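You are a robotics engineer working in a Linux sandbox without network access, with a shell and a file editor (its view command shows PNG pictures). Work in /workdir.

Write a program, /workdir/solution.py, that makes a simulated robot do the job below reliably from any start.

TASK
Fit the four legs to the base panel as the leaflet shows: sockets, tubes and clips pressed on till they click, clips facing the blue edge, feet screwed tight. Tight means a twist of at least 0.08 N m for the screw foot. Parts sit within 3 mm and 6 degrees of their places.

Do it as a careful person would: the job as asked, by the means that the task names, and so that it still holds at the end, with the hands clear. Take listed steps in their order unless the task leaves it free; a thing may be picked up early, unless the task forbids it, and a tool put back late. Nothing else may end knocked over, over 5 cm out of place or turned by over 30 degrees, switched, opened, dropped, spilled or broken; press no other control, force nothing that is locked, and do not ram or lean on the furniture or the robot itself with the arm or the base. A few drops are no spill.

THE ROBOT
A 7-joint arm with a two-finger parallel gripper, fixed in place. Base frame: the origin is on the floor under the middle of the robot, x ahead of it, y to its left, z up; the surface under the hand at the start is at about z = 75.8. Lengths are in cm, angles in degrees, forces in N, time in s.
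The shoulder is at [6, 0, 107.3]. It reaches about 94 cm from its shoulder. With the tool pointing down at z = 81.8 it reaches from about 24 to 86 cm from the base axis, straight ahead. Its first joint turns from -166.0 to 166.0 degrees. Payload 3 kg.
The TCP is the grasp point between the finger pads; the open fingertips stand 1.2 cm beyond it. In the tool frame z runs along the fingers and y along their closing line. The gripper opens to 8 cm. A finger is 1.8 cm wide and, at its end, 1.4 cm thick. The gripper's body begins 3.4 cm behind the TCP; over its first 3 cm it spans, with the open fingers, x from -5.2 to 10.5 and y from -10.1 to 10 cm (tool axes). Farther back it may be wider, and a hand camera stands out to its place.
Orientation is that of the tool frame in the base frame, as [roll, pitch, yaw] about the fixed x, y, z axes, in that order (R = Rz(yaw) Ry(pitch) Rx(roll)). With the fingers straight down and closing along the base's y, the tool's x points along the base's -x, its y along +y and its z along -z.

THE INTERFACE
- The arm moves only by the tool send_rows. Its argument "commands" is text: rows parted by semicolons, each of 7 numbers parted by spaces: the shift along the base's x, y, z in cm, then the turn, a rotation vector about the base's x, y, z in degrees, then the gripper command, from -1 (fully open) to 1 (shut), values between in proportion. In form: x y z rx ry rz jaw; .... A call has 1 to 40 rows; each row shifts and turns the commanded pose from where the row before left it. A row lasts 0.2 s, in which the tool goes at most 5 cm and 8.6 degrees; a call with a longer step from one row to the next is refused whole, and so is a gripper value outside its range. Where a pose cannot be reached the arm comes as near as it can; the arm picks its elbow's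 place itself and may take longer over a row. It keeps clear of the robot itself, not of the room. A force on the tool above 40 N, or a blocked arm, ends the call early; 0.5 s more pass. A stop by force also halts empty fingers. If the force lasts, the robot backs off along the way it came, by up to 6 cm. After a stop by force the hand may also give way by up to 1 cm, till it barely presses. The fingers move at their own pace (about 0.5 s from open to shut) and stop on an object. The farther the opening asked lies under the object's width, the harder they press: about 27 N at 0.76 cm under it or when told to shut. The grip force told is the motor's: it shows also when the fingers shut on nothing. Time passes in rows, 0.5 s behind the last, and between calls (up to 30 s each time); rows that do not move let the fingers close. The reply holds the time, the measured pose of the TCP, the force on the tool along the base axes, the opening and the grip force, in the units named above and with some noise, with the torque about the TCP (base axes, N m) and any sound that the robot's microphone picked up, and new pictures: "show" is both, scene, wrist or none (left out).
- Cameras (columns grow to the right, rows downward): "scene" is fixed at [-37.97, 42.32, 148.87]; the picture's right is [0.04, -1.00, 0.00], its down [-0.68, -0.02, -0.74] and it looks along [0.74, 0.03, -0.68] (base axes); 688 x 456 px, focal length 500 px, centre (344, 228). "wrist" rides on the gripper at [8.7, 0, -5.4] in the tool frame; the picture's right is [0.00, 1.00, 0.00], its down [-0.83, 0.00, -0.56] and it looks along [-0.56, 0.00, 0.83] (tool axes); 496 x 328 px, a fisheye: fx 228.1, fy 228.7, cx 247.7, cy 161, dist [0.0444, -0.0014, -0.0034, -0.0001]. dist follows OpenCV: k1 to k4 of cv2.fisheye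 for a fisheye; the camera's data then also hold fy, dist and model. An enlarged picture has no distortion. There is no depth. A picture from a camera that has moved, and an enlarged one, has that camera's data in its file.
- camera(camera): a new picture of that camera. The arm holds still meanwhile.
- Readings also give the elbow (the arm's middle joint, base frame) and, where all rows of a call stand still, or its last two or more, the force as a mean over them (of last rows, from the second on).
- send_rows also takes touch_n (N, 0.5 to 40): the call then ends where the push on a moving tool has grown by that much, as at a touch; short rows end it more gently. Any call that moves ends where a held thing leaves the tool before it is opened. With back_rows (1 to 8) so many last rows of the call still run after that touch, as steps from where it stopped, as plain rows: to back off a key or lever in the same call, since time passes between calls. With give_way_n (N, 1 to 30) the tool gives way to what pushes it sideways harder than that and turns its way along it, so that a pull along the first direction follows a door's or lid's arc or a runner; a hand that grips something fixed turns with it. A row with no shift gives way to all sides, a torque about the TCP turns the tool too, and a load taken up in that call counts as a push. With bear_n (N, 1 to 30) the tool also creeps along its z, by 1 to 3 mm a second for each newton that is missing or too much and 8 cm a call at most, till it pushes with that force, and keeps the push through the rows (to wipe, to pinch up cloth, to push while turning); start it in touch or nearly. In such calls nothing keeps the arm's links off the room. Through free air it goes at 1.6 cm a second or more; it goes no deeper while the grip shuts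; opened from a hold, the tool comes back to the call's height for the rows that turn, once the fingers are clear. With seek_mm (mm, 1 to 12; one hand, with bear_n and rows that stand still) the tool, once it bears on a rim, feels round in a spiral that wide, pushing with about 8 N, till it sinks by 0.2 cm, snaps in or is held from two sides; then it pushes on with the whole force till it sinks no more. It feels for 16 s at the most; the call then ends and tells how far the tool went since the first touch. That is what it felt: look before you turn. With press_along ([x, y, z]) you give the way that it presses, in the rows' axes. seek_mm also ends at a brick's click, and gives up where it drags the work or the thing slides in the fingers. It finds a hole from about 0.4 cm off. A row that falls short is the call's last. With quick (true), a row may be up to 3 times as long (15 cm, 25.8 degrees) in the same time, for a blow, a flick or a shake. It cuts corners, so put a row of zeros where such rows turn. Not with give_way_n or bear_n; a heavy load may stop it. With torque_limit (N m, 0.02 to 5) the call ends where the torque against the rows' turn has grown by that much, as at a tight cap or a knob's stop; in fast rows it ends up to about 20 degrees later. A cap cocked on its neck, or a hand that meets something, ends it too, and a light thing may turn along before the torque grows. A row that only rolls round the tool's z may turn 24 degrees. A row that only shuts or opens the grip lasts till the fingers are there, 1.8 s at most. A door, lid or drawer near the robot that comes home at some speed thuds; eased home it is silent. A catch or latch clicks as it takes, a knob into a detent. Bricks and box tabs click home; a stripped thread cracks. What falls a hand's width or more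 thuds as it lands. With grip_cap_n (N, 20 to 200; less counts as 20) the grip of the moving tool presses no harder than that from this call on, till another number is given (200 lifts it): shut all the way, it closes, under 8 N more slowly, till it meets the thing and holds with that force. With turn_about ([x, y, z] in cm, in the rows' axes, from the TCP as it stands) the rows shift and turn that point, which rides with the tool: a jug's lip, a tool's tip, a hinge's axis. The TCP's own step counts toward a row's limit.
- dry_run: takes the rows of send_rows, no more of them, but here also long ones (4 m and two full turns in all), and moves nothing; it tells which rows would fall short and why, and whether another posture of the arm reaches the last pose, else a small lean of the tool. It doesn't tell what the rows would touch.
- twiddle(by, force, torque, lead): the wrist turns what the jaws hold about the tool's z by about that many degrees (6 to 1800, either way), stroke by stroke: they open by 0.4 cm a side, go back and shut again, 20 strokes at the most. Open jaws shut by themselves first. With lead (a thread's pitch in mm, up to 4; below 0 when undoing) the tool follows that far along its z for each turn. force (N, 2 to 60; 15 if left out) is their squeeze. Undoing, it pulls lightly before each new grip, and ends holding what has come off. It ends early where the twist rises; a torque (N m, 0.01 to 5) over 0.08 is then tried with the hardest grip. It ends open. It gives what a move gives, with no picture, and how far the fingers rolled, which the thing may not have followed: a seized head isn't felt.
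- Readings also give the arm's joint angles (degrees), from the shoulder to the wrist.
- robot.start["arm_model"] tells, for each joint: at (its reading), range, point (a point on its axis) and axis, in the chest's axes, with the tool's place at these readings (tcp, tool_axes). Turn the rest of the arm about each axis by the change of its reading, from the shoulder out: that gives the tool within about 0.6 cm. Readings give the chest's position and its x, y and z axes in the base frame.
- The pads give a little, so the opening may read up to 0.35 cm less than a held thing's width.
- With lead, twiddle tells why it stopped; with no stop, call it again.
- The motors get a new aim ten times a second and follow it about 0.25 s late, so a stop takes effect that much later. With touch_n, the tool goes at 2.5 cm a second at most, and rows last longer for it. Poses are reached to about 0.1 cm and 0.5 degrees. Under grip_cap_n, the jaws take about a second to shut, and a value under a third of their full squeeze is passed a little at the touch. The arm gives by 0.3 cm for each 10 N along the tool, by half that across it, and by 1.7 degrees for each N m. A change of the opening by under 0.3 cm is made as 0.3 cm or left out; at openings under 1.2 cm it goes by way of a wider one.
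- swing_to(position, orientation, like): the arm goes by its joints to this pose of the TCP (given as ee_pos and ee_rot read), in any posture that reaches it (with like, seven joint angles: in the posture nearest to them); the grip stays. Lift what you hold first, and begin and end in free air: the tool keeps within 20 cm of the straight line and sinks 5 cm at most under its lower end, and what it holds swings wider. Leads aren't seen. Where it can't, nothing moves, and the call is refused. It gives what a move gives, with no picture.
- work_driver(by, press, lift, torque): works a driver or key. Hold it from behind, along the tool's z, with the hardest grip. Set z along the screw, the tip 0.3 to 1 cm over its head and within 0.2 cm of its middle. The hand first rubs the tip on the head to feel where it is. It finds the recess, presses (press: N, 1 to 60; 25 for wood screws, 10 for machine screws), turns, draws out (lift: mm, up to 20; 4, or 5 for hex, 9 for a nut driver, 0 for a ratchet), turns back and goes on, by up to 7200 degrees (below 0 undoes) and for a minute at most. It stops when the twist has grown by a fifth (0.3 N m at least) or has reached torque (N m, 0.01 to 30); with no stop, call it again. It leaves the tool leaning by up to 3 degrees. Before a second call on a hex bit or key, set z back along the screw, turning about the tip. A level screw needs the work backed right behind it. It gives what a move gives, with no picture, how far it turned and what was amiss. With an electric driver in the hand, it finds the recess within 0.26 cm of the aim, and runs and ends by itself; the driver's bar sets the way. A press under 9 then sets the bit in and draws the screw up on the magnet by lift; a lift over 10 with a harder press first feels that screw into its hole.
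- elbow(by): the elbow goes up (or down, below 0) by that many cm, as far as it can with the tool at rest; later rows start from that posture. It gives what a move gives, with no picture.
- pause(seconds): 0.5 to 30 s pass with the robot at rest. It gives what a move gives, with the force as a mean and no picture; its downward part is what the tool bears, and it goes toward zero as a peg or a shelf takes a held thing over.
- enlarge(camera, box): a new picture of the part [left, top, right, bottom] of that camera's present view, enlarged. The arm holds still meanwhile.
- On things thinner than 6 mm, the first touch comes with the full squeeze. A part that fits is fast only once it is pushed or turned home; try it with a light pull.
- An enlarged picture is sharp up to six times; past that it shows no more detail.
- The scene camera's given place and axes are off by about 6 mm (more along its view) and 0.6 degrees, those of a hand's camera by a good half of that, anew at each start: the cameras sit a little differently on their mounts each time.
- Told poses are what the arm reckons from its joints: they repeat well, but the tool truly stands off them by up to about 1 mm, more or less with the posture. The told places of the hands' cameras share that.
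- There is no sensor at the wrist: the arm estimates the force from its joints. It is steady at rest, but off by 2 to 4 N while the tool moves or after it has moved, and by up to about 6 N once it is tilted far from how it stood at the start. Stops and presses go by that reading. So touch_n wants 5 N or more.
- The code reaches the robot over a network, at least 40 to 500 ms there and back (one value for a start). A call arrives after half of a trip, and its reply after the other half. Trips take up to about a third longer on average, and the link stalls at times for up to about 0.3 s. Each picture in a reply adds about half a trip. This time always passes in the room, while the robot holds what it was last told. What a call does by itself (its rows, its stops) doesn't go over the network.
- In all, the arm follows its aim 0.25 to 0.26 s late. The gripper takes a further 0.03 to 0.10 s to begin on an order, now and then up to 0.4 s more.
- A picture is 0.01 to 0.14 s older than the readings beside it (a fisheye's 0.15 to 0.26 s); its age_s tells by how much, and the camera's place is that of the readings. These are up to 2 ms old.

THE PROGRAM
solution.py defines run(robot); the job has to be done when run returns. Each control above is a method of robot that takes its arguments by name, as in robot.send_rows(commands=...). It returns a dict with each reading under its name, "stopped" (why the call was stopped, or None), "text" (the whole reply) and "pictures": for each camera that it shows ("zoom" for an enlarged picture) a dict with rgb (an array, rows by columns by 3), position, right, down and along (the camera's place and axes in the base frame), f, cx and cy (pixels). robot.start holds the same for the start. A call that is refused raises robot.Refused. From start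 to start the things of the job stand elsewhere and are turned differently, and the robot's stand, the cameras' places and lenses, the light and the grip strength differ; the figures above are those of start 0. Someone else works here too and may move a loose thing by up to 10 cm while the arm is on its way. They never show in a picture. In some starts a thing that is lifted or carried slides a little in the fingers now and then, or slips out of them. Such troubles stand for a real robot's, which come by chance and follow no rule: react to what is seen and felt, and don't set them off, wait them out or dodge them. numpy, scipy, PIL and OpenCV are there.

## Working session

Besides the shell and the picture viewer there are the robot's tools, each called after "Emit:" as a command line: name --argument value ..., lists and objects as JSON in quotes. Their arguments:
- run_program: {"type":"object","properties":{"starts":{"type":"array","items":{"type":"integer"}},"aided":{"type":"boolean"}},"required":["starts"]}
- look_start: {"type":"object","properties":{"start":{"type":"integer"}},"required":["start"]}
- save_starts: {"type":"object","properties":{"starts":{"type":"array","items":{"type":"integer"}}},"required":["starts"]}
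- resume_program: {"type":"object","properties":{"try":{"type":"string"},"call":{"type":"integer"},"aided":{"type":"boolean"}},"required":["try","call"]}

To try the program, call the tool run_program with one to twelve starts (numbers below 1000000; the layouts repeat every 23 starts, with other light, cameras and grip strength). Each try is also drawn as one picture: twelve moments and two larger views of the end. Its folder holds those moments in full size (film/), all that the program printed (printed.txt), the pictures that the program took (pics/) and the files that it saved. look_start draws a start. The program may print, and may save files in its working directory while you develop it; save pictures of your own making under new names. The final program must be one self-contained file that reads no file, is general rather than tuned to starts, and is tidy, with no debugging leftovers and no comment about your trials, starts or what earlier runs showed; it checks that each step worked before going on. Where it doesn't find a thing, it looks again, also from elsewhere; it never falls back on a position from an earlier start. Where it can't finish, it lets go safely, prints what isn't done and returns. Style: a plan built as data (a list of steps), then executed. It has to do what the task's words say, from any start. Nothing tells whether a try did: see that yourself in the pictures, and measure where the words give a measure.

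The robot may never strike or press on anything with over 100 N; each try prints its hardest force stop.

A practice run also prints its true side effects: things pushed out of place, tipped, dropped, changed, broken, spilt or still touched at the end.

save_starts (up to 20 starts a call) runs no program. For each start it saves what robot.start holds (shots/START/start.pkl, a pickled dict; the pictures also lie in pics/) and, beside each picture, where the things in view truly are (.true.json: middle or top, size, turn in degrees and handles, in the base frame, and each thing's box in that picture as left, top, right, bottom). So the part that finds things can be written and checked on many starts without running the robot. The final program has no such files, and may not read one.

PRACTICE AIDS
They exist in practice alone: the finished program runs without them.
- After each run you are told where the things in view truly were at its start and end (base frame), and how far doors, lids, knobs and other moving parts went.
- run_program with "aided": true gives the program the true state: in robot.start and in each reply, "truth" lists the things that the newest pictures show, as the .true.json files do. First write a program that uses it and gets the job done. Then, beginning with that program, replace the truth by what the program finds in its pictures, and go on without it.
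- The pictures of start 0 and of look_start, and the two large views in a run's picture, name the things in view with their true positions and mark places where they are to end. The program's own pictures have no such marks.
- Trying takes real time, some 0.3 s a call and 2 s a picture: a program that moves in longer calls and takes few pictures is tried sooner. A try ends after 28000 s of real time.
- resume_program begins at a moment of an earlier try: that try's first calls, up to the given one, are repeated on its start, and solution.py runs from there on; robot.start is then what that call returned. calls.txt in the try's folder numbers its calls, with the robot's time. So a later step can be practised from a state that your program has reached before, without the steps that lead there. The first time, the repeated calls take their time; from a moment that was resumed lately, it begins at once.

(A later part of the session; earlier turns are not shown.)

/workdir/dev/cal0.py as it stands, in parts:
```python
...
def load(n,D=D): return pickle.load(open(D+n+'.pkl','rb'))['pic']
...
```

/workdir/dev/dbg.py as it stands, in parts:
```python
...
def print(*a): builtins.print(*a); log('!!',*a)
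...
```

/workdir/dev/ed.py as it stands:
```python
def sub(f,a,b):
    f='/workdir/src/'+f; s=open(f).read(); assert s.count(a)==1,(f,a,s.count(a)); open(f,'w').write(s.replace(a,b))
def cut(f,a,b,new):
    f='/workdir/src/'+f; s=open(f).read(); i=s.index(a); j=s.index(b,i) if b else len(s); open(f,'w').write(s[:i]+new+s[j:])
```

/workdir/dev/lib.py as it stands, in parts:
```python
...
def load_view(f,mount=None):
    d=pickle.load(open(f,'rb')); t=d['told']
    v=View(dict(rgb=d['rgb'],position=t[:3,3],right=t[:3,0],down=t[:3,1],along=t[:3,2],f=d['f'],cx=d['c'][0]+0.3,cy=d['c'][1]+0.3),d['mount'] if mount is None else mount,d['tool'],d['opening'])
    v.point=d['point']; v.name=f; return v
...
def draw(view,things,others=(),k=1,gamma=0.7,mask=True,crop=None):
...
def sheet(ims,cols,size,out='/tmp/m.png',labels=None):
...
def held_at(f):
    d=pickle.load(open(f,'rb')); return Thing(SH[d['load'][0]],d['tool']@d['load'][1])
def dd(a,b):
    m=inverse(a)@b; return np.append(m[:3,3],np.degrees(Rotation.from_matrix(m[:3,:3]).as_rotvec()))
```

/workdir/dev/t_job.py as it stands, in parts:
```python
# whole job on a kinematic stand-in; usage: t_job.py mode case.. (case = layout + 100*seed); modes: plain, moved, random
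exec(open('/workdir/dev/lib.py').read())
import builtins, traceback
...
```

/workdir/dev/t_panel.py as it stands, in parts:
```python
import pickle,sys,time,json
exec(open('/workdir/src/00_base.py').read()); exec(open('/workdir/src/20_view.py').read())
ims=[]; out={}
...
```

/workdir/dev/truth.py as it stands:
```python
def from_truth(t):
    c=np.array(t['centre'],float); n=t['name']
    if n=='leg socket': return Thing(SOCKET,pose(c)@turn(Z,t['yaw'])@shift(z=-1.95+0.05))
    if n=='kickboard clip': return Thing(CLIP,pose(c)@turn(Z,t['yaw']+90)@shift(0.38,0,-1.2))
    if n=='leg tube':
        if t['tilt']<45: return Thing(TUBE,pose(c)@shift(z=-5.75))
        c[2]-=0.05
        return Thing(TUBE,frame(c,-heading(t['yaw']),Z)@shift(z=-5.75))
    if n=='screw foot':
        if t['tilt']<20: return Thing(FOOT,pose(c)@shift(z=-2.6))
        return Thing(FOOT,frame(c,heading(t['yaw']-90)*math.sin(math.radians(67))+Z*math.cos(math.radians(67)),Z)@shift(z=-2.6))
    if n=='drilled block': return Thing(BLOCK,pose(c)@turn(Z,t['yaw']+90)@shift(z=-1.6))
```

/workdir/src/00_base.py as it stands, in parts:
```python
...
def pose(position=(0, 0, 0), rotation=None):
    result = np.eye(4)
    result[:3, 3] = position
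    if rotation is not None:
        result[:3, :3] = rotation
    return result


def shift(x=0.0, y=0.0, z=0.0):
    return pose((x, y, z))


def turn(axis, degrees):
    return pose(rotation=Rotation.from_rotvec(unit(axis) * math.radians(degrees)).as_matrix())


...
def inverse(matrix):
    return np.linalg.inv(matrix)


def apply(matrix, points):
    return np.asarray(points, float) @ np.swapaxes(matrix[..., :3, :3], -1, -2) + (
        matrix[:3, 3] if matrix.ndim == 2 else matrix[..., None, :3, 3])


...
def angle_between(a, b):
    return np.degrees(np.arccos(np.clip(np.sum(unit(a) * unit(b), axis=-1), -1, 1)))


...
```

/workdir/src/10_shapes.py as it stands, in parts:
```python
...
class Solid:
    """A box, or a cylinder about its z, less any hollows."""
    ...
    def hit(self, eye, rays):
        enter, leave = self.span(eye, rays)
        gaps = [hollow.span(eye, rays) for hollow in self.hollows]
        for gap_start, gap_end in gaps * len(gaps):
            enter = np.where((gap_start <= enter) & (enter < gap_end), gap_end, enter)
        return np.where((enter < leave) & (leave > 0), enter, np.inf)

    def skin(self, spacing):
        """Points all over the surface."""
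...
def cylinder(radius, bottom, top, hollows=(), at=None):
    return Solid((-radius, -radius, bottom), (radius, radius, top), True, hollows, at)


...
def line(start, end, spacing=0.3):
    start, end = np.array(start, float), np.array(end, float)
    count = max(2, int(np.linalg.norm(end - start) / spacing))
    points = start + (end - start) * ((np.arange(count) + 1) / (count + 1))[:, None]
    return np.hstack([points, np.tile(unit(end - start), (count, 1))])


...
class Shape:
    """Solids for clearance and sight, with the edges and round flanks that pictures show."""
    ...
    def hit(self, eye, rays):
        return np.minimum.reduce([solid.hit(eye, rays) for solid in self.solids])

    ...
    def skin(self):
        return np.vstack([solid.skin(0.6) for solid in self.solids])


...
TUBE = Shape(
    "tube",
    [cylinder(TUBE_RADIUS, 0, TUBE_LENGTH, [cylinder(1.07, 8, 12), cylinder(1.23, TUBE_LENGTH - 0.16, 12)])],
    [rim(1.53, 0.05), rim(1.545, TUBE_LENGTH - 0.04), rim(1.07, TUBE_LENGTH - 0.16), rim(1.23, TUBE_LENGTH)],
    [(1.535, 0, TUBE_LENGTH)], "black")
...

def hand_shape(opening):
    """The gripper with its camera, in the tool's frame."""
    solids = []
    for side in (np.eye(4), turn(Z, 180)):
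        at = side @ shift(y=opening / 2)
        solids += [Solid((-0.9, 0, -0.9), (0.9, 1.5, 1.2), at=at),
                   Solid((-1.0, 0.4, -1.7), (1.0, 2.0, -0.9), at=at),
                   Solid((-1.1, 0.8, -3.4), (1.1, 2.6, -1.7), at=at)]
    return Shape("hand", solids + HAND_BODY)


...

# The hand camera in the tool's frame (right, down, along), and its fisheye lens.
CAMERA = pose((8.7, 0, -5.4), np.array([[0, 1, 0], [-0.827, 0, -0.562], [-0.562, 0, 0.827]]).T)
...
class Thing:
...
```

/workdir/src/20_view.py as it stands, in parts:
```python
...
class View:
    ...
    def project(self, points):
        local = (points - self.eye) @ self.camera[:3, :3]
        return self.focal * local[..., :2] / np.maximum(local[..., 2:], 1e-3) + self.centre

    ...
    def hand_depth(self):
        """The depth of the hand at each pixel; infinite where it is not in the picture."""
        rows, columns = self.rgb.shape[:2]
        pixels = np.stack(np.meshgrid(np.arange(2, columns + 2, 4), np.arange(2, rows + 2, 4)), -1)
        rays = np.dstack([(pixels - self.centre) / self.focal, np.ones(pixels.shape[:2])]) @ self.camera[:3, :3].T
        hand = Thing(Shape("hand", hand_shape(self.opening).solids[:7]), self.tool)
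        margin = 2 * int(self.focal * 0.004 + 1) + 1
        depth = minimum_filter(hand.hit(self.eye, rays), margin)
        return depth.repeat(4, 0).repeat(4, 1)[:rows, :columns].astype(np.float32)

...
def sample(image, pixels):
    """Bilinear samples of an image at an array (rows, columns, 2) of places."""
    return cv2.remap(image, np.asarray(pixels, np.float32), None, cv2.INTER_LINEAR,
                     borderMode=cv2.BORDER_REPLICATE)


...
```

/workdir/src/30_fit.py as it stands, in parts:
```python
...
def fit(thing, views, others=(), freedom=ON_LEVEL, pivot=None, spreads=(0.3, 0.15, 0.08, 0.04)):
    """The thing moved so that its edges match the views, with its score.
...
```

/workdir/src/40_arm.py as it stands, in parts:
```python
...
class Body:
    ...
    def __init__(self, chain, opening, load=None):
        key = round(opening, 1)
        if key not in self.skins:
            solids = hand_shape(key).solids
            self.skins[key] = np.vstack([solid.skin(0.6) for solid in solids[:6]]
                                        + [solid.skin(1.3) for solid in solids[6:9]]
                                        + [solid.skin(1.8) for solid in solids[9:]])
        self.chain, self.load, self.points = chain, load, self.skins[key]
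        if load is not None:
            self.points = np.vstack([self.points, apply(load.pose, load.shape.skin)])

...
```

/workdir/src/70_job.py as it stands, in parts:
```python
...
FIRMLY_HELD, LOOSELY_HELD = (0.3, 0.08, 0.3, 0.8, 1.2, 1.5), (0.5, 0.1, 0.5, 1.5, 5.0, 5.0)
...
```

```bash
cd /workdir; sed -n 464,492p runs/021_start29/log.txt | cut -c1-200; echo; awk '/^    (41[89]|4[2-6][0-9]) /||(p&&/^[a-z]/){p=1;print} /^    470 /{p=0}' runs/021_start33/log.txt | cut -c1-190 | head -70
```

```text
!! press on the front right clip: the part slipped out of the fingers
recover
    376 send_ 607.50 [67.85, 21.41, 79.34] [-179.8, -0.3, -4.7] F [0.8, 0.1, -0.0] w 8.00 q    
    377 swing 609.20 [62.1, 24.08, 97.16] [165.2, -18.0, 36.1] F [0.7, 0.2, -0.8] w 8.00 q [25, 11, -2, 127, -26, 24, -168] dq 1.0  
    378 send_ 610.00 [62.09, 24.1, 97.11] [165.2, -18.0, 36.1] F [0.6, -0.2, -1.0] w 8.00 q    
    379 picture [67.8 21.4 75.8] 19
    380 swing 612.20 [62.92, 18.72, 97.33] [-166.3, -16.3, -36.0] F [0.6, -0.4, -1.3] w 8.00 q [19, 9, -1, 130, -13, 21, -117] dq 0.8  
    381 send_ 613.00 [62.89, 18.72, 97.31] [-166.4, -16.4, -35.8] F [0.9, -0.6, -1.4] w 8.00 q    
    382 picture [67.8 21.4 75.8] 19
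stock [0, 0, 0, 0, 0] l0.90 b0.77 b0.76 f0.85 f0.79 f0.77 f0.77 c0.82 T 625.79
== clip 3 T 625.79
take clip [70.33 21.16 75.23] (0, 0, 0) cost 1.09 open 6.08 path 2
    383 send_ 627.70 [62.89, 18.72, 97.31] [-166.4, -16.4, -35.8] F [0.9, -0.7, -1.4] w 6.10 q    
    384 swing 631.40 [70.82, 21.31, 81.81] [-179.9, 0.2, -167.6] F [0.7, 1.0, 0.5] w 6.10 q [18, 42, 0, 95, 0, 42, 6] dq 0.2  
    385 send_ 632.60 [70.76, 21.23, 81.8] [-179.9, 0.2, -167.5] F [1.3, 0.0, 1.4] w 6.10 q    
    386 picture [70.3 21.2 75.2] 5.50
see_again 386 [ 0.04 -0.01 -0.02] score 0.77 TRUE-est [-0.17 -0.04 -0.  ] yaw -77.0 tilt 0
    387 send_ 634.00 [70.82, 21.28, 81.82] [-179.9, 0.2, -167.0] F [1.5, -0.8, 1.2] w 6.10 q    
    388 send_ 637.60 [70.83, 21.27, 75.86] [-179.9, 0.2, -167.0] F [1.2, -0.3, 0.6] w 6.10 q   {'touch_n': 9} 
    389 send_ 638.80 [70.84, 21.27, 75.86] [-179.9, 0.2, -167.0] F [1.2, -0.3, 0.7] w 6.10 q    
    390 send_ 639.80 [70.83, 21.27, 75.87] [-179.9, 0.2, -167.0] F [0.5, -0.6, 2.7] w 4.04 q    stopped in row 1: the force on the tool passed its limit at 40 N (the readings are from after the stop)
took w 4.04
    391 send_ 641.50 [70.79, 21.25, 79.37] [-179.9, 0.2, -167.0] F [0.3, -0.4, -1.5] w 4.04 q    
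set_down [41.74 34.63 77.  ] 1
    392 swing 643.70 [63.02, 34.82, 85.34] [180.0, 0.0, -103.7] F [2.2, -1.0, 0.0] w 4.02 q [30, 36, 1, 100, -1, 44, -44] dq 1.1  
    393 swing 645.70 [41.37, 34.96, 86.04] [179.8, 0.0, -40.1] F [2.3, -1.0, -0.6] w 4.02 q [42, 13, 2, 138, -1, 29, -94] dq 2.4  
    394 swing 646.80 [41.41, 34.99, 81.07] [179.9, 0.0, -40.2] F [1.2, -0.9, -0.3] w 4.02 q [42, 20, 2, 137, -2, 23, -94] dq 2.6  
    395 send_ 648.00 [41.36, 34.94, 81.12] [179.9, 0.0, -39.7] F [1.0, 0.1, -0.0] w 4.02 q    
    396 picture [41.7 34.6 80.5] 6.50

    418 send_ 658.10 [47.43, 18.84, 90.17] [-179.9, -62.0, 164.7] F [-0.0, 0.6, 0.3] w 3.00 q    
    419 send_ 660.00 [47.42, 18.83, 89.18] [-179.8, -62.0, 164.7] F [1.1, 0.0, 2.3] w 3.00 q   {'touch_n': 9} stopped in row 6: the force on the tool changed by as much as was asked
    420 send_ 661.20 [47.43, 18.83, 89.18] [-179.8, -62.0, 164.7] F [1.1, 0.0, 2.0] w 3.00 q    
    421 send_ 662.30 [47.42, 18.83, 89.17] [-179.8, -62.0, 164.6] F [0.9, 1.3, 2.7] w 3.00 q   {'touch_n': 9} stopped in row 3: the force on the tool changed by as much as was asked
    422 send_ 663.50 [47.42, 18.84, 89.17] [-179.8, -62.0, 164.6] F [0.9, 1.4, 2.2] w 3.00 q    
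    423 send_ 664.70 [47.46, 18.85, 89.19] [-179.5, -62.5, 164.4] F [0.7, 0.0, 2.2] w 3.00 q   {'touch_n': 9} stopped in row 3: the force on the tool changed by as much as was asked
    424 send_ 665.90 [47.46, 18.85, 89.19] [-179.5, -62.5, 164.4] F [0.9, -0.1, 1.9] w 3.00 q    
    425 send_ 667.00 [47.45, 18.85, 89.19] [-179.6, -62.5, 164.4] F [0.1, 0.5, 1.3] w 3.00 q   {'touch_n': 9} stopped in row 3: the force on the tool changed by as much as was asked
    426 send_ 668.20 [47.45, 18.86, 89.19] [-179.5, -62.5, 164.4] F [0.2, 0.6, 0.5] w 3.00 q    
    427 send_ 669.40 [47.46, 18.85, 89.19] [-179.4, -62.5, 164.3] F [0.5, 0.9, 2.6] w 3.00 q   {'touch_n': 9} stopped in row 3: the force on the tool changed by as much as was asked
    428 send_ 670.60 [47.46, 18.86, 89.19] [-179.5, -62.5, 164.3] F [0.6, 1.0, 2.0] w 3.00 q    
    429 send_ 676.30 [47.73, 18.77, 86.69] [-178.0, -59.8, 163.0] F [0.8, -1.0, 5.1] w 3.00 q   {'bear_n': 8, 'seek_mm': 4, 'press_along': [0, 0, -1]} the tool went since the first touch: [0
    430 send_ 678.20 [47.78, 18.75, 87.71] [-178.0, -59.9, 163.0] F [0.8, 0.1, -0.8] w 3.00 q   {'touch_n': 9} 
    431 send_ 679.40 [47.76, 18.76, 87.59] [-178.0, -59.9, 163.0] F [0.7, 0.5, -0.3] w 3.00 q    
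    432 send_ 680.60 [47.77, 18.76, 87.42] [-178.0, -59.9, 163.0] F [1.0, -1.2, 0.4] w 3.00 q    
    433 send_ 681.80 [47.74, 18.77, 87.29] [-178.0, -59.9, 163.0] F [1.4, -0.4, 1.4] w 3.00 q    
    434 send_ 683.00 [47.75, 18.77, 87.13] [-178.0, -59.9, 163.0] F [1.6, -0.1, 2.1] w 3.00 q    
    435 send_ 684.30 [47.72, 18.77, 87.02] [-178.0, -59.9, 163.0] F [1.5, 0.3, 2.7] w 3.00 q    
    436 send_ 685.50 [47.74, 18.75, 86.84] [-178.0, -59.9, 163.0] F [1.0, 0.1, 2.3] w 3.00 q    
    437 send_ 686.80 [47.74, 18.77, 86.71] [-178.1, -59.9, 163.1] F [1.0, -0.2, 2.4] w 3.00 q    
    438 send_ 688.10 [47.74, 18.78, 86.7] [-178.0, -59.8, 163.0] F [0.3, -0.2, 5.7] w 3.00 q    
    439 send_ 689.30 [47.74, 18.8, 86.7] [-177.8, -59.8, 162.8] F [-1.2, -0.5, 12.1] w 3.00 q    
    440 send_ 690.50 [47.74, 18.82, 86.7] [-177.7, -59.8, 162.7] F [-1.9, -0.8, 15.2] w 3.00 q    
    441 send_ 691.70 [47.74, 18.82, 86.69] [-177.5, -59.7, 162.5] F [-3.4, -1.0, 21.6] w 3.00 q    
    442 send_ 692.90 [47.73, 18.8, 86.69] [-177.8, -59.7, 162.8] F [-4.0, 0.1, 25.1] w 3.00 q    
    443 send_ 694.10 [47.74, 18.86, 86.67] [-177.7, -59.7, 162.7] F [-5.6, 0.2, 30.6] w 3.00 q    
    444 send_ 695.30 [47.76, 18.78, 86.67] [-178.1, -59.8, 163.1] F [0.6, 1.4, 2.8] w 3.00 q    
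    445 send_ 697.30 [47.7, 18.78, 90.69] [-178.0, -59.9, 163.0] F [0.5, -0.9, -1.7] w 3.00 q    
    446 picture [47.7 18.7 85.5] 8.00
see_load 446 score 0.64 tcp moved [-0.07  0.01  0.08] [-0.  -0.4  0. ] TRUE-est [ 1.74 -0.51  0.8 ] yaw 32.0 tilt 22
bore 446 11.50 1.54
aim offset [0. 0.]
    447 send_ 698.90 [47.53, 18.8, 90.31] [-179.9, -62.7, 164.7] F [0.8, -0.1, 0.0] w 3.00 q    
    448 send_ 700.10 [47.45, 18.94, 90.25] [-178.8, -62.6, 163.8] F [1.7, -1.6, 1.1] w 3.00 q    
    449 send_ 701.30 [47.43, 18.84, 90.23] [179.9, -62.2, 164.9] F [0.0, -0.7, 1.1] w 3.00 q    
    450 send_ 704.10 [47.54, 18.88, 87.83] [-179.8, -62.5, 164.1] F [1.5, -1.6, 3.1] w 3.00 q   {'touch_n': 9} 
    451 send_ 705.30 [47.49, 18.81, 87.7] [-179.1, -62.5, 163.6] F [2.6, -3.2, 2.8] w 3.00 q    
    452 send_ 706.50 [47.51, 18.77, 87.49] [-179.4, -62.7, 163.9] F [2.9, -1.9, 2.4] w 3.00 q    
    453 send_ 707.80 [47.48, 18.77, 87.41] [-179.5, -62.6, 164.0] F [3.8, -1.0, 2.7] w 3.00 q    
    454 send_ 709.00 [47.49, 18.83, 87.18] [-179.5, -62.8, 164.0] F [3.5, -1.3, 1.9] w 3.00 q    
    455 send_ 710.20 [47.51, 18.81, 87.08] [-179.5, -62.8, 164.0] F [2.4, -1.6, 2.0] w 3.00 q    
    456 send_ 711.40 [47.48, 18.81, 87.0] [-179.5, -62.6, 164.0] F [2.8, -1.5, 2.0] w 3.00 q    
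    457 send_ 712.60 [47.5, 18.79, 86.8] [-179.4, -62.7, 163.9] F [2.7, -0.2, 3.7] w 3.00 q    
    458 send_ 713.80 [47.53, 18.83, 86.62] [-179.5, -62.6, 164.0] F [3.1, -1.4, 3.3] w 3.00 q    
    459 send_ 715.00 [47.52, 18.83, 86.62] [-179.6, -62.6, 164.1] F [3.5, -1.7, 2.8] w 3.00 q    
    460 send_ 717.00 [47.4, 18.88, 90.85] [-179.6, -62.9, 164.1] F [0.4, -1.2, -2.7] w 3.00 q    
recover
    461 send_ 718.40 [47.48, 18.84, 92.89] [-179.6, -62.9, 164.1] F [0.5, -0.9, -0.5] w 3.00 q    
set_down [45.23 38.16 77.33] 126
    462 swing 722.40 [49.61, 28.57, 97.01] [135.5, 1.6, -80.3] F [0.2, -1.8, -1.4] w 3.00 q [24, 28, 4, 94, 12, 100, -74] dq 2.3  
    463 swing 725.70 [49.32, 41.61, 86.04] [179.6, 27.5, 39.5] F [-1.5, -1.5, -1.3] w 3.00 q [41, 40, 3, 89, 0, 79, -176] dq 2.6  
    464 swing 727.40 [49.26, 41.52, 81.13] [-180.0, 27.3, 39.7] F [-0.1, 1.3, -2.4] w 3.00 q [42, 45, 2, 89, 1, 74, -177] dq 1.3  
    465 send_ 728.60 [49.28, 41.61, 81.12] [-180.0, 27.4, 39.7] F [-0.4, -0.1, -0.7] w 3.00 q    
    466 picture [45.2 38.2 80.9] 6.50
see_load 466 score 0.64 tcp moved [ 0.46 -0.02 -0.39] [  0.1 -23.4   0.4] TRUE-est [-0.09 -0.04 -0.01] yaw -28.0 tilt 113
    467 send_ 730.80 [48.98, 41.23, 78.25] [179.8, 4.1, 40.1] F [0.1, 0.0, 0.2] w 3.00 q    
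    468 send_ 732.70 [48.92, 41.3, 77.36] [179.8, 4.2, 40.1] F [-0.5, -1.9, 0.3] w 3.00 q   {'touch_n': 9} stopped in row 6: the force on the tool changed by as much as was asked
    469 send_ 733.90 [48.92, 41.29, 77.36] [179.8, 4.2, 40.1] F [-0.5, -1.8, 0.0] w 3.00 q    
```

```bash
cd /workdir; awk '/^    39[0-9] /{p=1} p&&/^[a-z]/{print} /^    418 /{exit}' runs/021_start33/log.txt | cut -c1-170; grep -h see_load runs/021_start*/log.txt | awk '{t=$NF; print}' | grep -v -E 'tilt (0|1|2|89|90|91)$' | cut -c1-170; python - <<'EOF'
exec(open('/workdir/dev/lib.py').read())
ims=[]
import re
fs=[f for f in sorted(glob.glob('runs/021_start33/v04[0-6]*.pkl')) if pickle.load(open(f,'rb'))['load']]
for f in fs:
    v=load_view(f); h=held_at(f); T=v.tool
    b=fit(h,[v],(),FIRMLY_HELD,T,(0.4,0.25,0.15,0.08,0.04)); s=fit(replace(h,pose=T@shift(.46,0,-.39)@turn(Y,-23)@inverse(T)@h.pose),[v],(),LOOSELY_HELD,T,(0.4,0.25,0.15,0.08,0.04))
    print(f,b.score,s.score,dd(T,s.pose@inverse(h.pose)@T))
    ims+=[draw(v,[b]),draw(v,[s])]
sheet(ims,4,460)
EOF
```

```text
see_again 390 [0.02 0.01 0.04] score 0.83 TRUE-est [ 0.06 -0.    0.03] yaw -32.0 tilt 90
took w 3.00
see_load 401 score 0.61 tcp moved [-0.52 -0.    0.52] [ 0.  16.1 -0.2] TRUE-est [ 1.69 -0.38 -0.03] yaw 29.0 tilt 1
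bore 401 11.50 1.40
aim offset [0.01 0.03]
see_load 415 score 0.67 tcp moved [-0.02 -0.01  0.02] [-0.  -0.3 -0. ] TRUE-est [ 1.51 -0.33  0.59] yaw 31.0 tilt 17
bore 415 11.50 1.51
aim offset [0. 0.]
see_load 415 score 0.67 tcp moved [-0.02 -0.01  0.02] [-0.  -0.3 -0. ] TRUE-est [ 1.51 -0.33  0.59] yaw 31.0 tilt 17
see_load 446 score 0.64 tcp moved [-0.07  0.01  0.08] [-0.  -0.4  0. ] TRUE-est [ 1.74 -0.51  0.8 ] yaw 32.0 tilt 22
see_load 466 score 0.64 tcp moved [ 0.46 -0.02 -0.39] [  0.1 -23.4   0.4] TRUE-est [-0.09 -0.04 -0.01] yaw -28.0 tilt 113
runs/021_start33/v0401.pkl 0.5596261732266743 0.32207274011797893 [ -0.04  -0.    -0.58  -0.16 -19.64  -0.88]
runs/021_start33/v0415.pkl 0.6662965974803851 0.5696236248459229 [  0.39  -0.01  -0.35  -0.19 -18.24  -0.94]
runs/021_start33/v0446.pkl 0.6441676009485635 0.6709121777431727 [  0.4    0.01  -0.33   0.09 -19.21   0.43]
runs/021_start33/v0466.pkl 0.5802194081260613 0.6371348755997454 [  0.46  -0.02  -0.39   0.07 -23.45   0.37]
```

View /tmp/m.png

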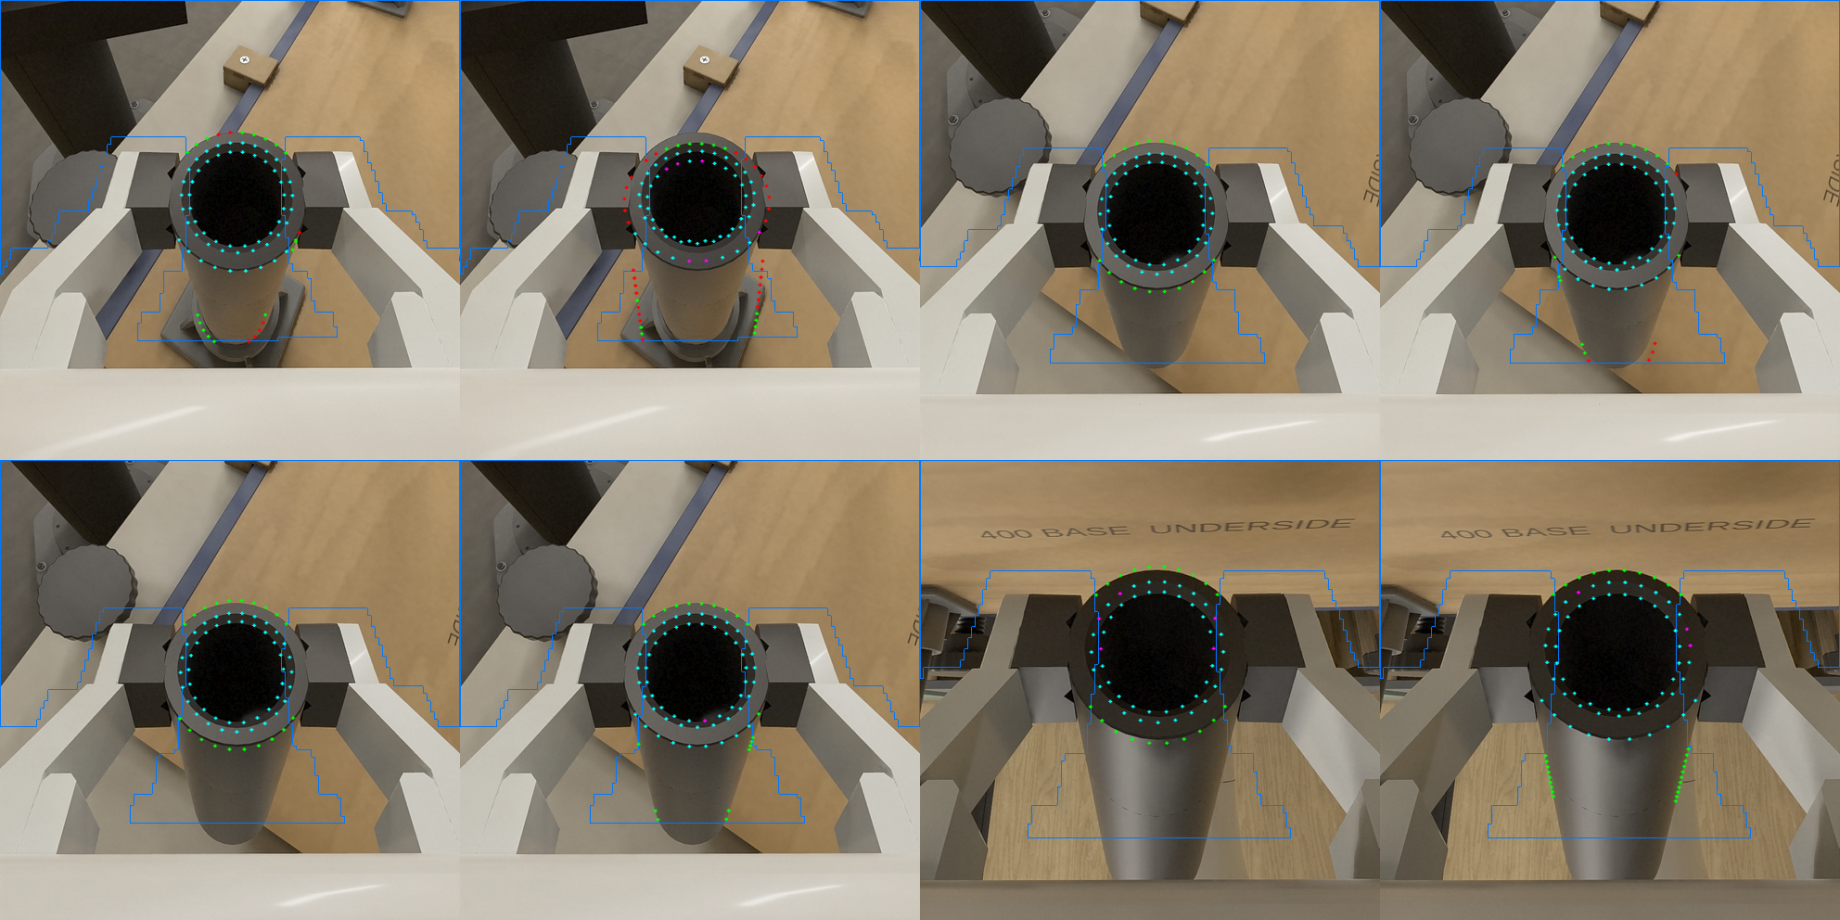

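```bash
cd /workdir; python - <<'EOF'
exec(open('/workdir/dev/lib.py').read())
ims=[]
for f in ('runs/021_start33/v0466.pkl','runs/021_start33/v0390.pkl','runs/021_start29/v0396.pkl'):
    v=load_view(f); print(v.opening,v.focal,apply(inverse(v.tool),v.eye))
    # rectify onto the plane x=+0.95 of the tool: columns y, rows z
    ys=np.arange(-6,6,0.02); zs=np.arange(2,-5,-0.02)
    P=np.stack(np.meshgrid([0.95],ys,zs,indexing='ij'),-1)[0].transpose(1,0,2)
    im=sample(v.rgb,v.project(apply(v.tool,P))); im=(255*(im/255.)**0.7).astype(np.uint8).copy()
    for z in range(-4,2): cv2.line(im,(0,int((2-z)/0.02)),(599,int((2-z)/0.02)),(0,255,255) if z else (255,0,0),1)
    for s in (1,-1):
        for y in range(0,4): c=int((6+s*(v.opening/2+y))/0.02); cv2.line(im,(c,0),(c,349),(0,255,255) if y else (255,0,0),1)
    ims.append(im)
cv2.imwrite('/tmp/m.png',cv2.resize(np.hstack(ims),None,fx=1.05,fy=1.05)[...,::-1])
EOF
```

```text
3.0 528.0 [ 8.28 -0.15 -5.3 ]
5.11 529.0 [ 8.28 -0.18 -5.29]
4.02 345.4 [ 8.71  0.16 -5.36]
```

View /tmp/m.png

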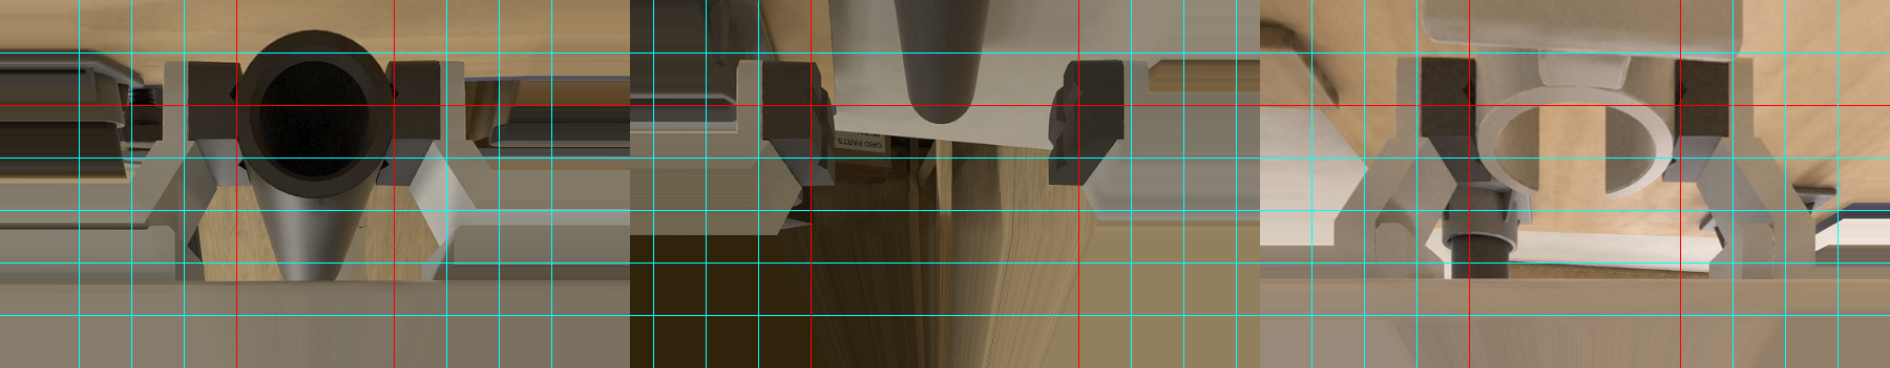

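```bash
cd /workdir; python - <<'EOF'
exec(open('/workdir/dev/ed.py').read())
cut('10_shapes.py','def hand_shape','# The hand camera in the tool','''# The hand in the tool's frame, with room to spare and as the camera sees it. A finger's y counts from its pad.
FINGER = [((-0.9, 0, -0.9), (0.9, 1.5, 1.2)), ((-1.0, 0.4, -1.7), (1.0, 2.0, -0.9)),
          ((-1.1, 0.8, -3.4), (1.1, 2.6, -1.7))]
HAND_BODY = [
    Solid((-2.1, -10.1, -6.0), (2.1, 10.1, -3.4)), Solid((-3.0, -10.2, -11.5), (3.0, 10.2, -6.0)),
    Solid((-5.2, -2.2, -8.8), (-2.7, 2.2, -4.2)), Solid((7.5, -1.5, -8.3), (11.1, 1.5, -4.4)),
    Solid((3.0, -0.7, -10.3), (7.5, 0.7, -6.3)), Solid((-3.5, -9.1, -16.0), (3.5, 0, -10.0)),
    cylinder(4.6, -14.0, -10.0), cylinder(5.0, -28.0, -14.0)]
SEEN_FINGER = [((-0.9, 0, -0.7), (0.9, 1.4, 0.95)), ((-1.0, 0.8, -1.7), (1.0, 2.2, -0.7)),
               ((-1.05, 1.15, -3.5), (1.05, 2.7, -1.7))]
SEEN_BODY = [Solid((-1.7, -10.1, -6.0), (1.7, 10.1, -3.45))]


def fingers(opening, boxes):
    return [Solid(*box, at=turn(Z, side) @ shift(y=opening / 2)) for side in (0, 180) for box in boxes]


''')
sub('20_view.py','''        hand = Thing(Shape("hand", hand_shape(self.opening).solids[:7]), self.tool)
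        margin = 2 * int(self.focal * 0.004 + 1) + 1
        depth = minimum_filter(hand.hit(self.eye, rays), margin)
''','''        hand = Thing(Shape("hand", fingers(self.opening, SEEN_FINGER) + SEEN_BODY), self.tool)
        depth = minimum_filter(hand.hit(self.eye, rays), 2 * int(self.focal / 600 + 1) + 1)
''')
sub('40_arm.py','''            solids = hand_shape(key).solids
            self.skins[key] = np.vstack([solid.skin(0.6) for solid in solids[:6]]
                                        + [solid.skin(1.3) for solid in solids[6:9]]
                                        + [solid.skin(1.8) for solid in solids[9:]])
''','''            self.skins[key] = np.vstack([solid.skin(0.6) for solid in fingers(key, FINGER)]
                                        + [solid.skin(1.3) for solid in HAND_BODY[:3]]
                                        + [solid.skin(1.8) for solid in HAND_BODY[3:]])
''')
EOF
grep -n hand_shape src/*.py; cat > dev/t_held2.py <<'EOF'
exec(open('/workdir/dev/lib.py').read())
def err(t,d):
    l=[x for x in d['truth'] or [] if t.shape.name in x['name']]
    if not l: return '?'
    x=min(l,key=lambda x:np.linalg.norm(x['centre']-t.middle)); a=angle_between(t.pose[:3,2],Z); 
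    return '%.1f/%.0f'%(np.linalg.norm(x['centre']-t.middle),min(abs(a-x['tilt']),abs(180-a-x['tilt'])))
for f in sorted(glob.glob('/workdir/runs/0[12][14]_start*/v*.pkl')):
    if '011_' in f: continue
    d=pickle.load(open(f,'rb'))
    if d['load'] and d['load'][0] in sys.argv[1:]:
        v=load_view(f); h=held_at(f); T=v.tool
        def fitted(slide,fr): return fit(replace(h,pose=T@slide@inverse(T)@h.pose),[v],(),fr,T,(0.4,0.25,0.15,0.08,0.04))
        b=fitted(np.eye(4),FIRMLY_HELD)
        sl=[fitted(shift(x,0,z)@turn(Y,a),LOOSELY_HELD) for x,z,a in [(0,0,0)]+[s for k in (1,-1,2,-2) for s in k*np.diag([.6,.6,10])]]
        far=[s for s in sl if np.abs(dd(T,s.pose@inverse(b.pose)@T)/[.3,.3,.3,4,4,4]).max()>1] or [b]
        s=max(far,key=lambda t:t.score); e=err(b,d)
        print(f[-21:-4],h.shape.name[0],'tilt %3.0f nom %.2f'%(angle_between(h.pose[:3,2],-T[:3,2]),b.score),e,'| far %.2f'%s.score,err(s,d),dd(T,s.pose@inverse(h.pose)@T).round(1)[[0,2,4]],'<<<' if s.score>b.score and s is not b else '','BAD' if e=='?' or float(e.split('/')[0])>0.35 or float(e.split('/')[1])>2 else '',flush=True)
EOF
export OMP_NUM_THREADS=1; (python dev/t_held2.py clip socket > /tmp/h1.txt &  python dev/t_held2.py tube foot > /tmp/h2.txt; wait); grep -h -E '<<<|BAD' /tmp/h1.txt /tmp/h2.txt; for k in s t c f; do echo $k $(cat /tmp/h[12].txt | awk -v k=$k '$2==k{print $6}' | sort -n | awk '{a[NR]=$1}END{print NR,a[1],a[2],a[3],a[4],a[5],a[int(NR/4)],a[int(NR/2)]}'); done
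```

```text
014_start27/v0159 s tilt   0 nom 0.40 0.4/0 | far 0.63 0.0/1 [ 0.   1.4 -0.3] <<< BAD
014_start27/v0415 c tilt  50 nom 0.65 0.1/0 | far 0.66 0.2/7 [0.1 0.1 7. ] <<< 
014_start30/v0288 t tilt  78 nom 0.77 0.5/1 | far 0.66 1.3/1 [-0.3 -0.   1.1]  BAD
014_start34/v0222 t tilt  55 nom 0.59 0.2/1 | far 0.60 0.8/8 [-0.1 -0.3 -8.4] <<< 
014_start34/v0508 f tilt   0 nom 0.44 0.1/1 | far 0.47 0.4/2 [ 0.3 -0.3  2.6] <<< 
014_start36/v0352 t tilt  90 nom 0.55 0.2/0 | far 0.56 0.2/0 [-0.3  0.  -0.3] <<< 
014_start36/v0595 f tilt  67 nom 0.72 0.1/1 | far 0.72 0.2/9 [-0.   0.   9.5] <<< 
021_start25/v0459 f tilt   0 nom 0.42 0.3/0 | far 0.43 0.4/6 [ 0.1 -0.3 -5.9] <<< 
021_start33/v0265 t tilt  78 nom 0.63 0.1/1 | far 0.66 0.2/1 [0.  0.2 1. ] <<< 
021_start33/v0401 t tilt  78 nom 0.55 0.2/1 | far 0.61 0.6/3 [-1.   0.3 -3.2] <<< 
021_start33/v0415 t tilt  62 nom 0.61 1.6/17 | far 0.66 0.1/0 [  0.3  -0.3 -16.8] <<< BAD
021_start33/v0446 t tilt  62 nom 0.58 2.0/19 | far 0.66 0.1/1 [  0.4  -0.3 -19. ] <<< BAD
021_start33/v0466 t tilt  63 nom 0.54 2.5/23 | far 0.68 0.1/0 [  0.5  -0.4 -23.5] <<< BAD
021_start42/v0550 f tilt  15 nom 0.60 0.1/0 | far 0.61 0.4/4 [ 0.1 -0.2  3.9] <<< 
s 52 0.40 0.58 0.60 0.62 0.62 0.68 0.71
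t 65 0.54 0.55 0.55 0.55 0.56 0.59 0.65
c 36 0.49 0.53 0.57 0.59 0.59 0.65 0.75
f 46 0.38 0.42 0.42 0.42 0.44 0.48 0.59
```

```bash
cd /workdir; grep ' f ' /tmp/h2.txt | sort -k6 -n | head -4; cat > dev/v_held.py <<'EOF'
exec(open('/workdir/dev/lib.py').read())
ims=[];lab=[]
for a in sys.argv[1:]:
    f='/workdir/runs/'+a+'.pkl'; v=load_view(f); h=held_at(f); T=v.tool
    b=fit(h,[v],(),FIRMLY_HELD,T,(0.4,0.25,0.15,0.08,0.04)); ims.append(draw(v,[b],k=2,crop=(b.middle+(3*Z if b.shape is TUBE else 0),4.5))); lab.append('%s %.2f'%(a,b.score))
sheet(ims,4,470,labels=lab)
EOF
python dev/v_held.py 021_start33/v0401 021_start33/v0265 014_start34/v0222 014_start30/v0288 014_start34/v0508 021_start25/v0459 021_start42/v0550 014_start36/v0352
```

```text
021_start31/v0444 f tilt   0 nom 0.38 0.3/1 | far 0.35 1.0/1 [-0.4 -0.9 -0.6]  
014_start36/v0536 f tilt   0 nom 0.42 0.1/1 | far 0.31 1.5/3 [ 0.3 -1.5 -2.8]  
021_start25/v0459 f tilt   0 nom 0.42 0.3/0 | far 0.43 0.4/6 [ 0.1 -0.3 -5.9] <<< 
021_start33/v0666 f tilt   0 nom 0.42 0.1/0 | far 0.37 0.7/15 [-0.4  0.7 15.1]  
```

View /tmp/m.png

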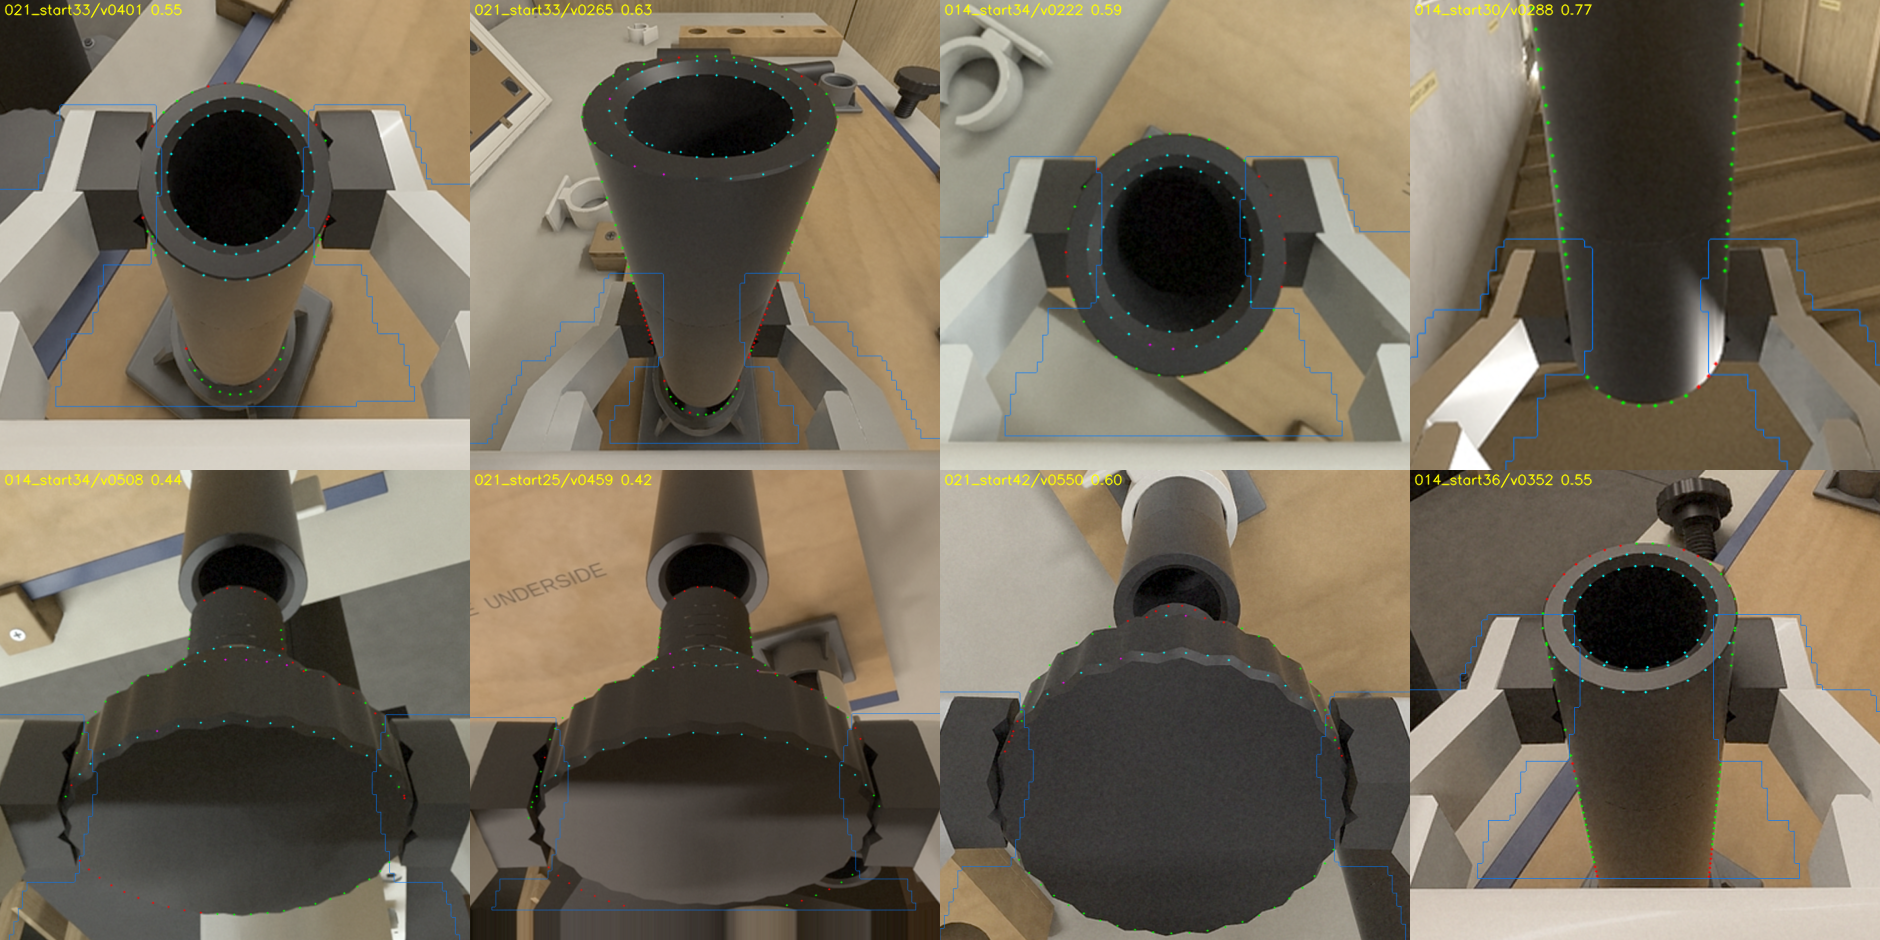

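```bash
cd /workdir; ls; wc -l src/*.py; ls runs | tail -20; nproc; free -g
```

```text
dev
pics
runs
shots
solution.py
src
start0
   113 src/00_base.py
   214 src/10_shapes.py
   231 src/20_view.py
   121 src/30_fit.py
   217 src/35_find.py
   219 src/40_arm.py
   201 src/50_motion.py
   207 src/60_plan.py
   526 src/70_job.py
  2049 total
013_start11
014_start23
014_start27
014_start28
014_start30
014_start34
014_start36
015_start28
016_start34
017_start34
018_start34
019_start34
020_start34
021_start25
021_start26
021_start29
021_start31
021_start32
021_start33
021_start42
2
               total        used        free      shared  buff/cache   available
Mem:               3           0           2           0           0           3
Swap:              0           0           0
```

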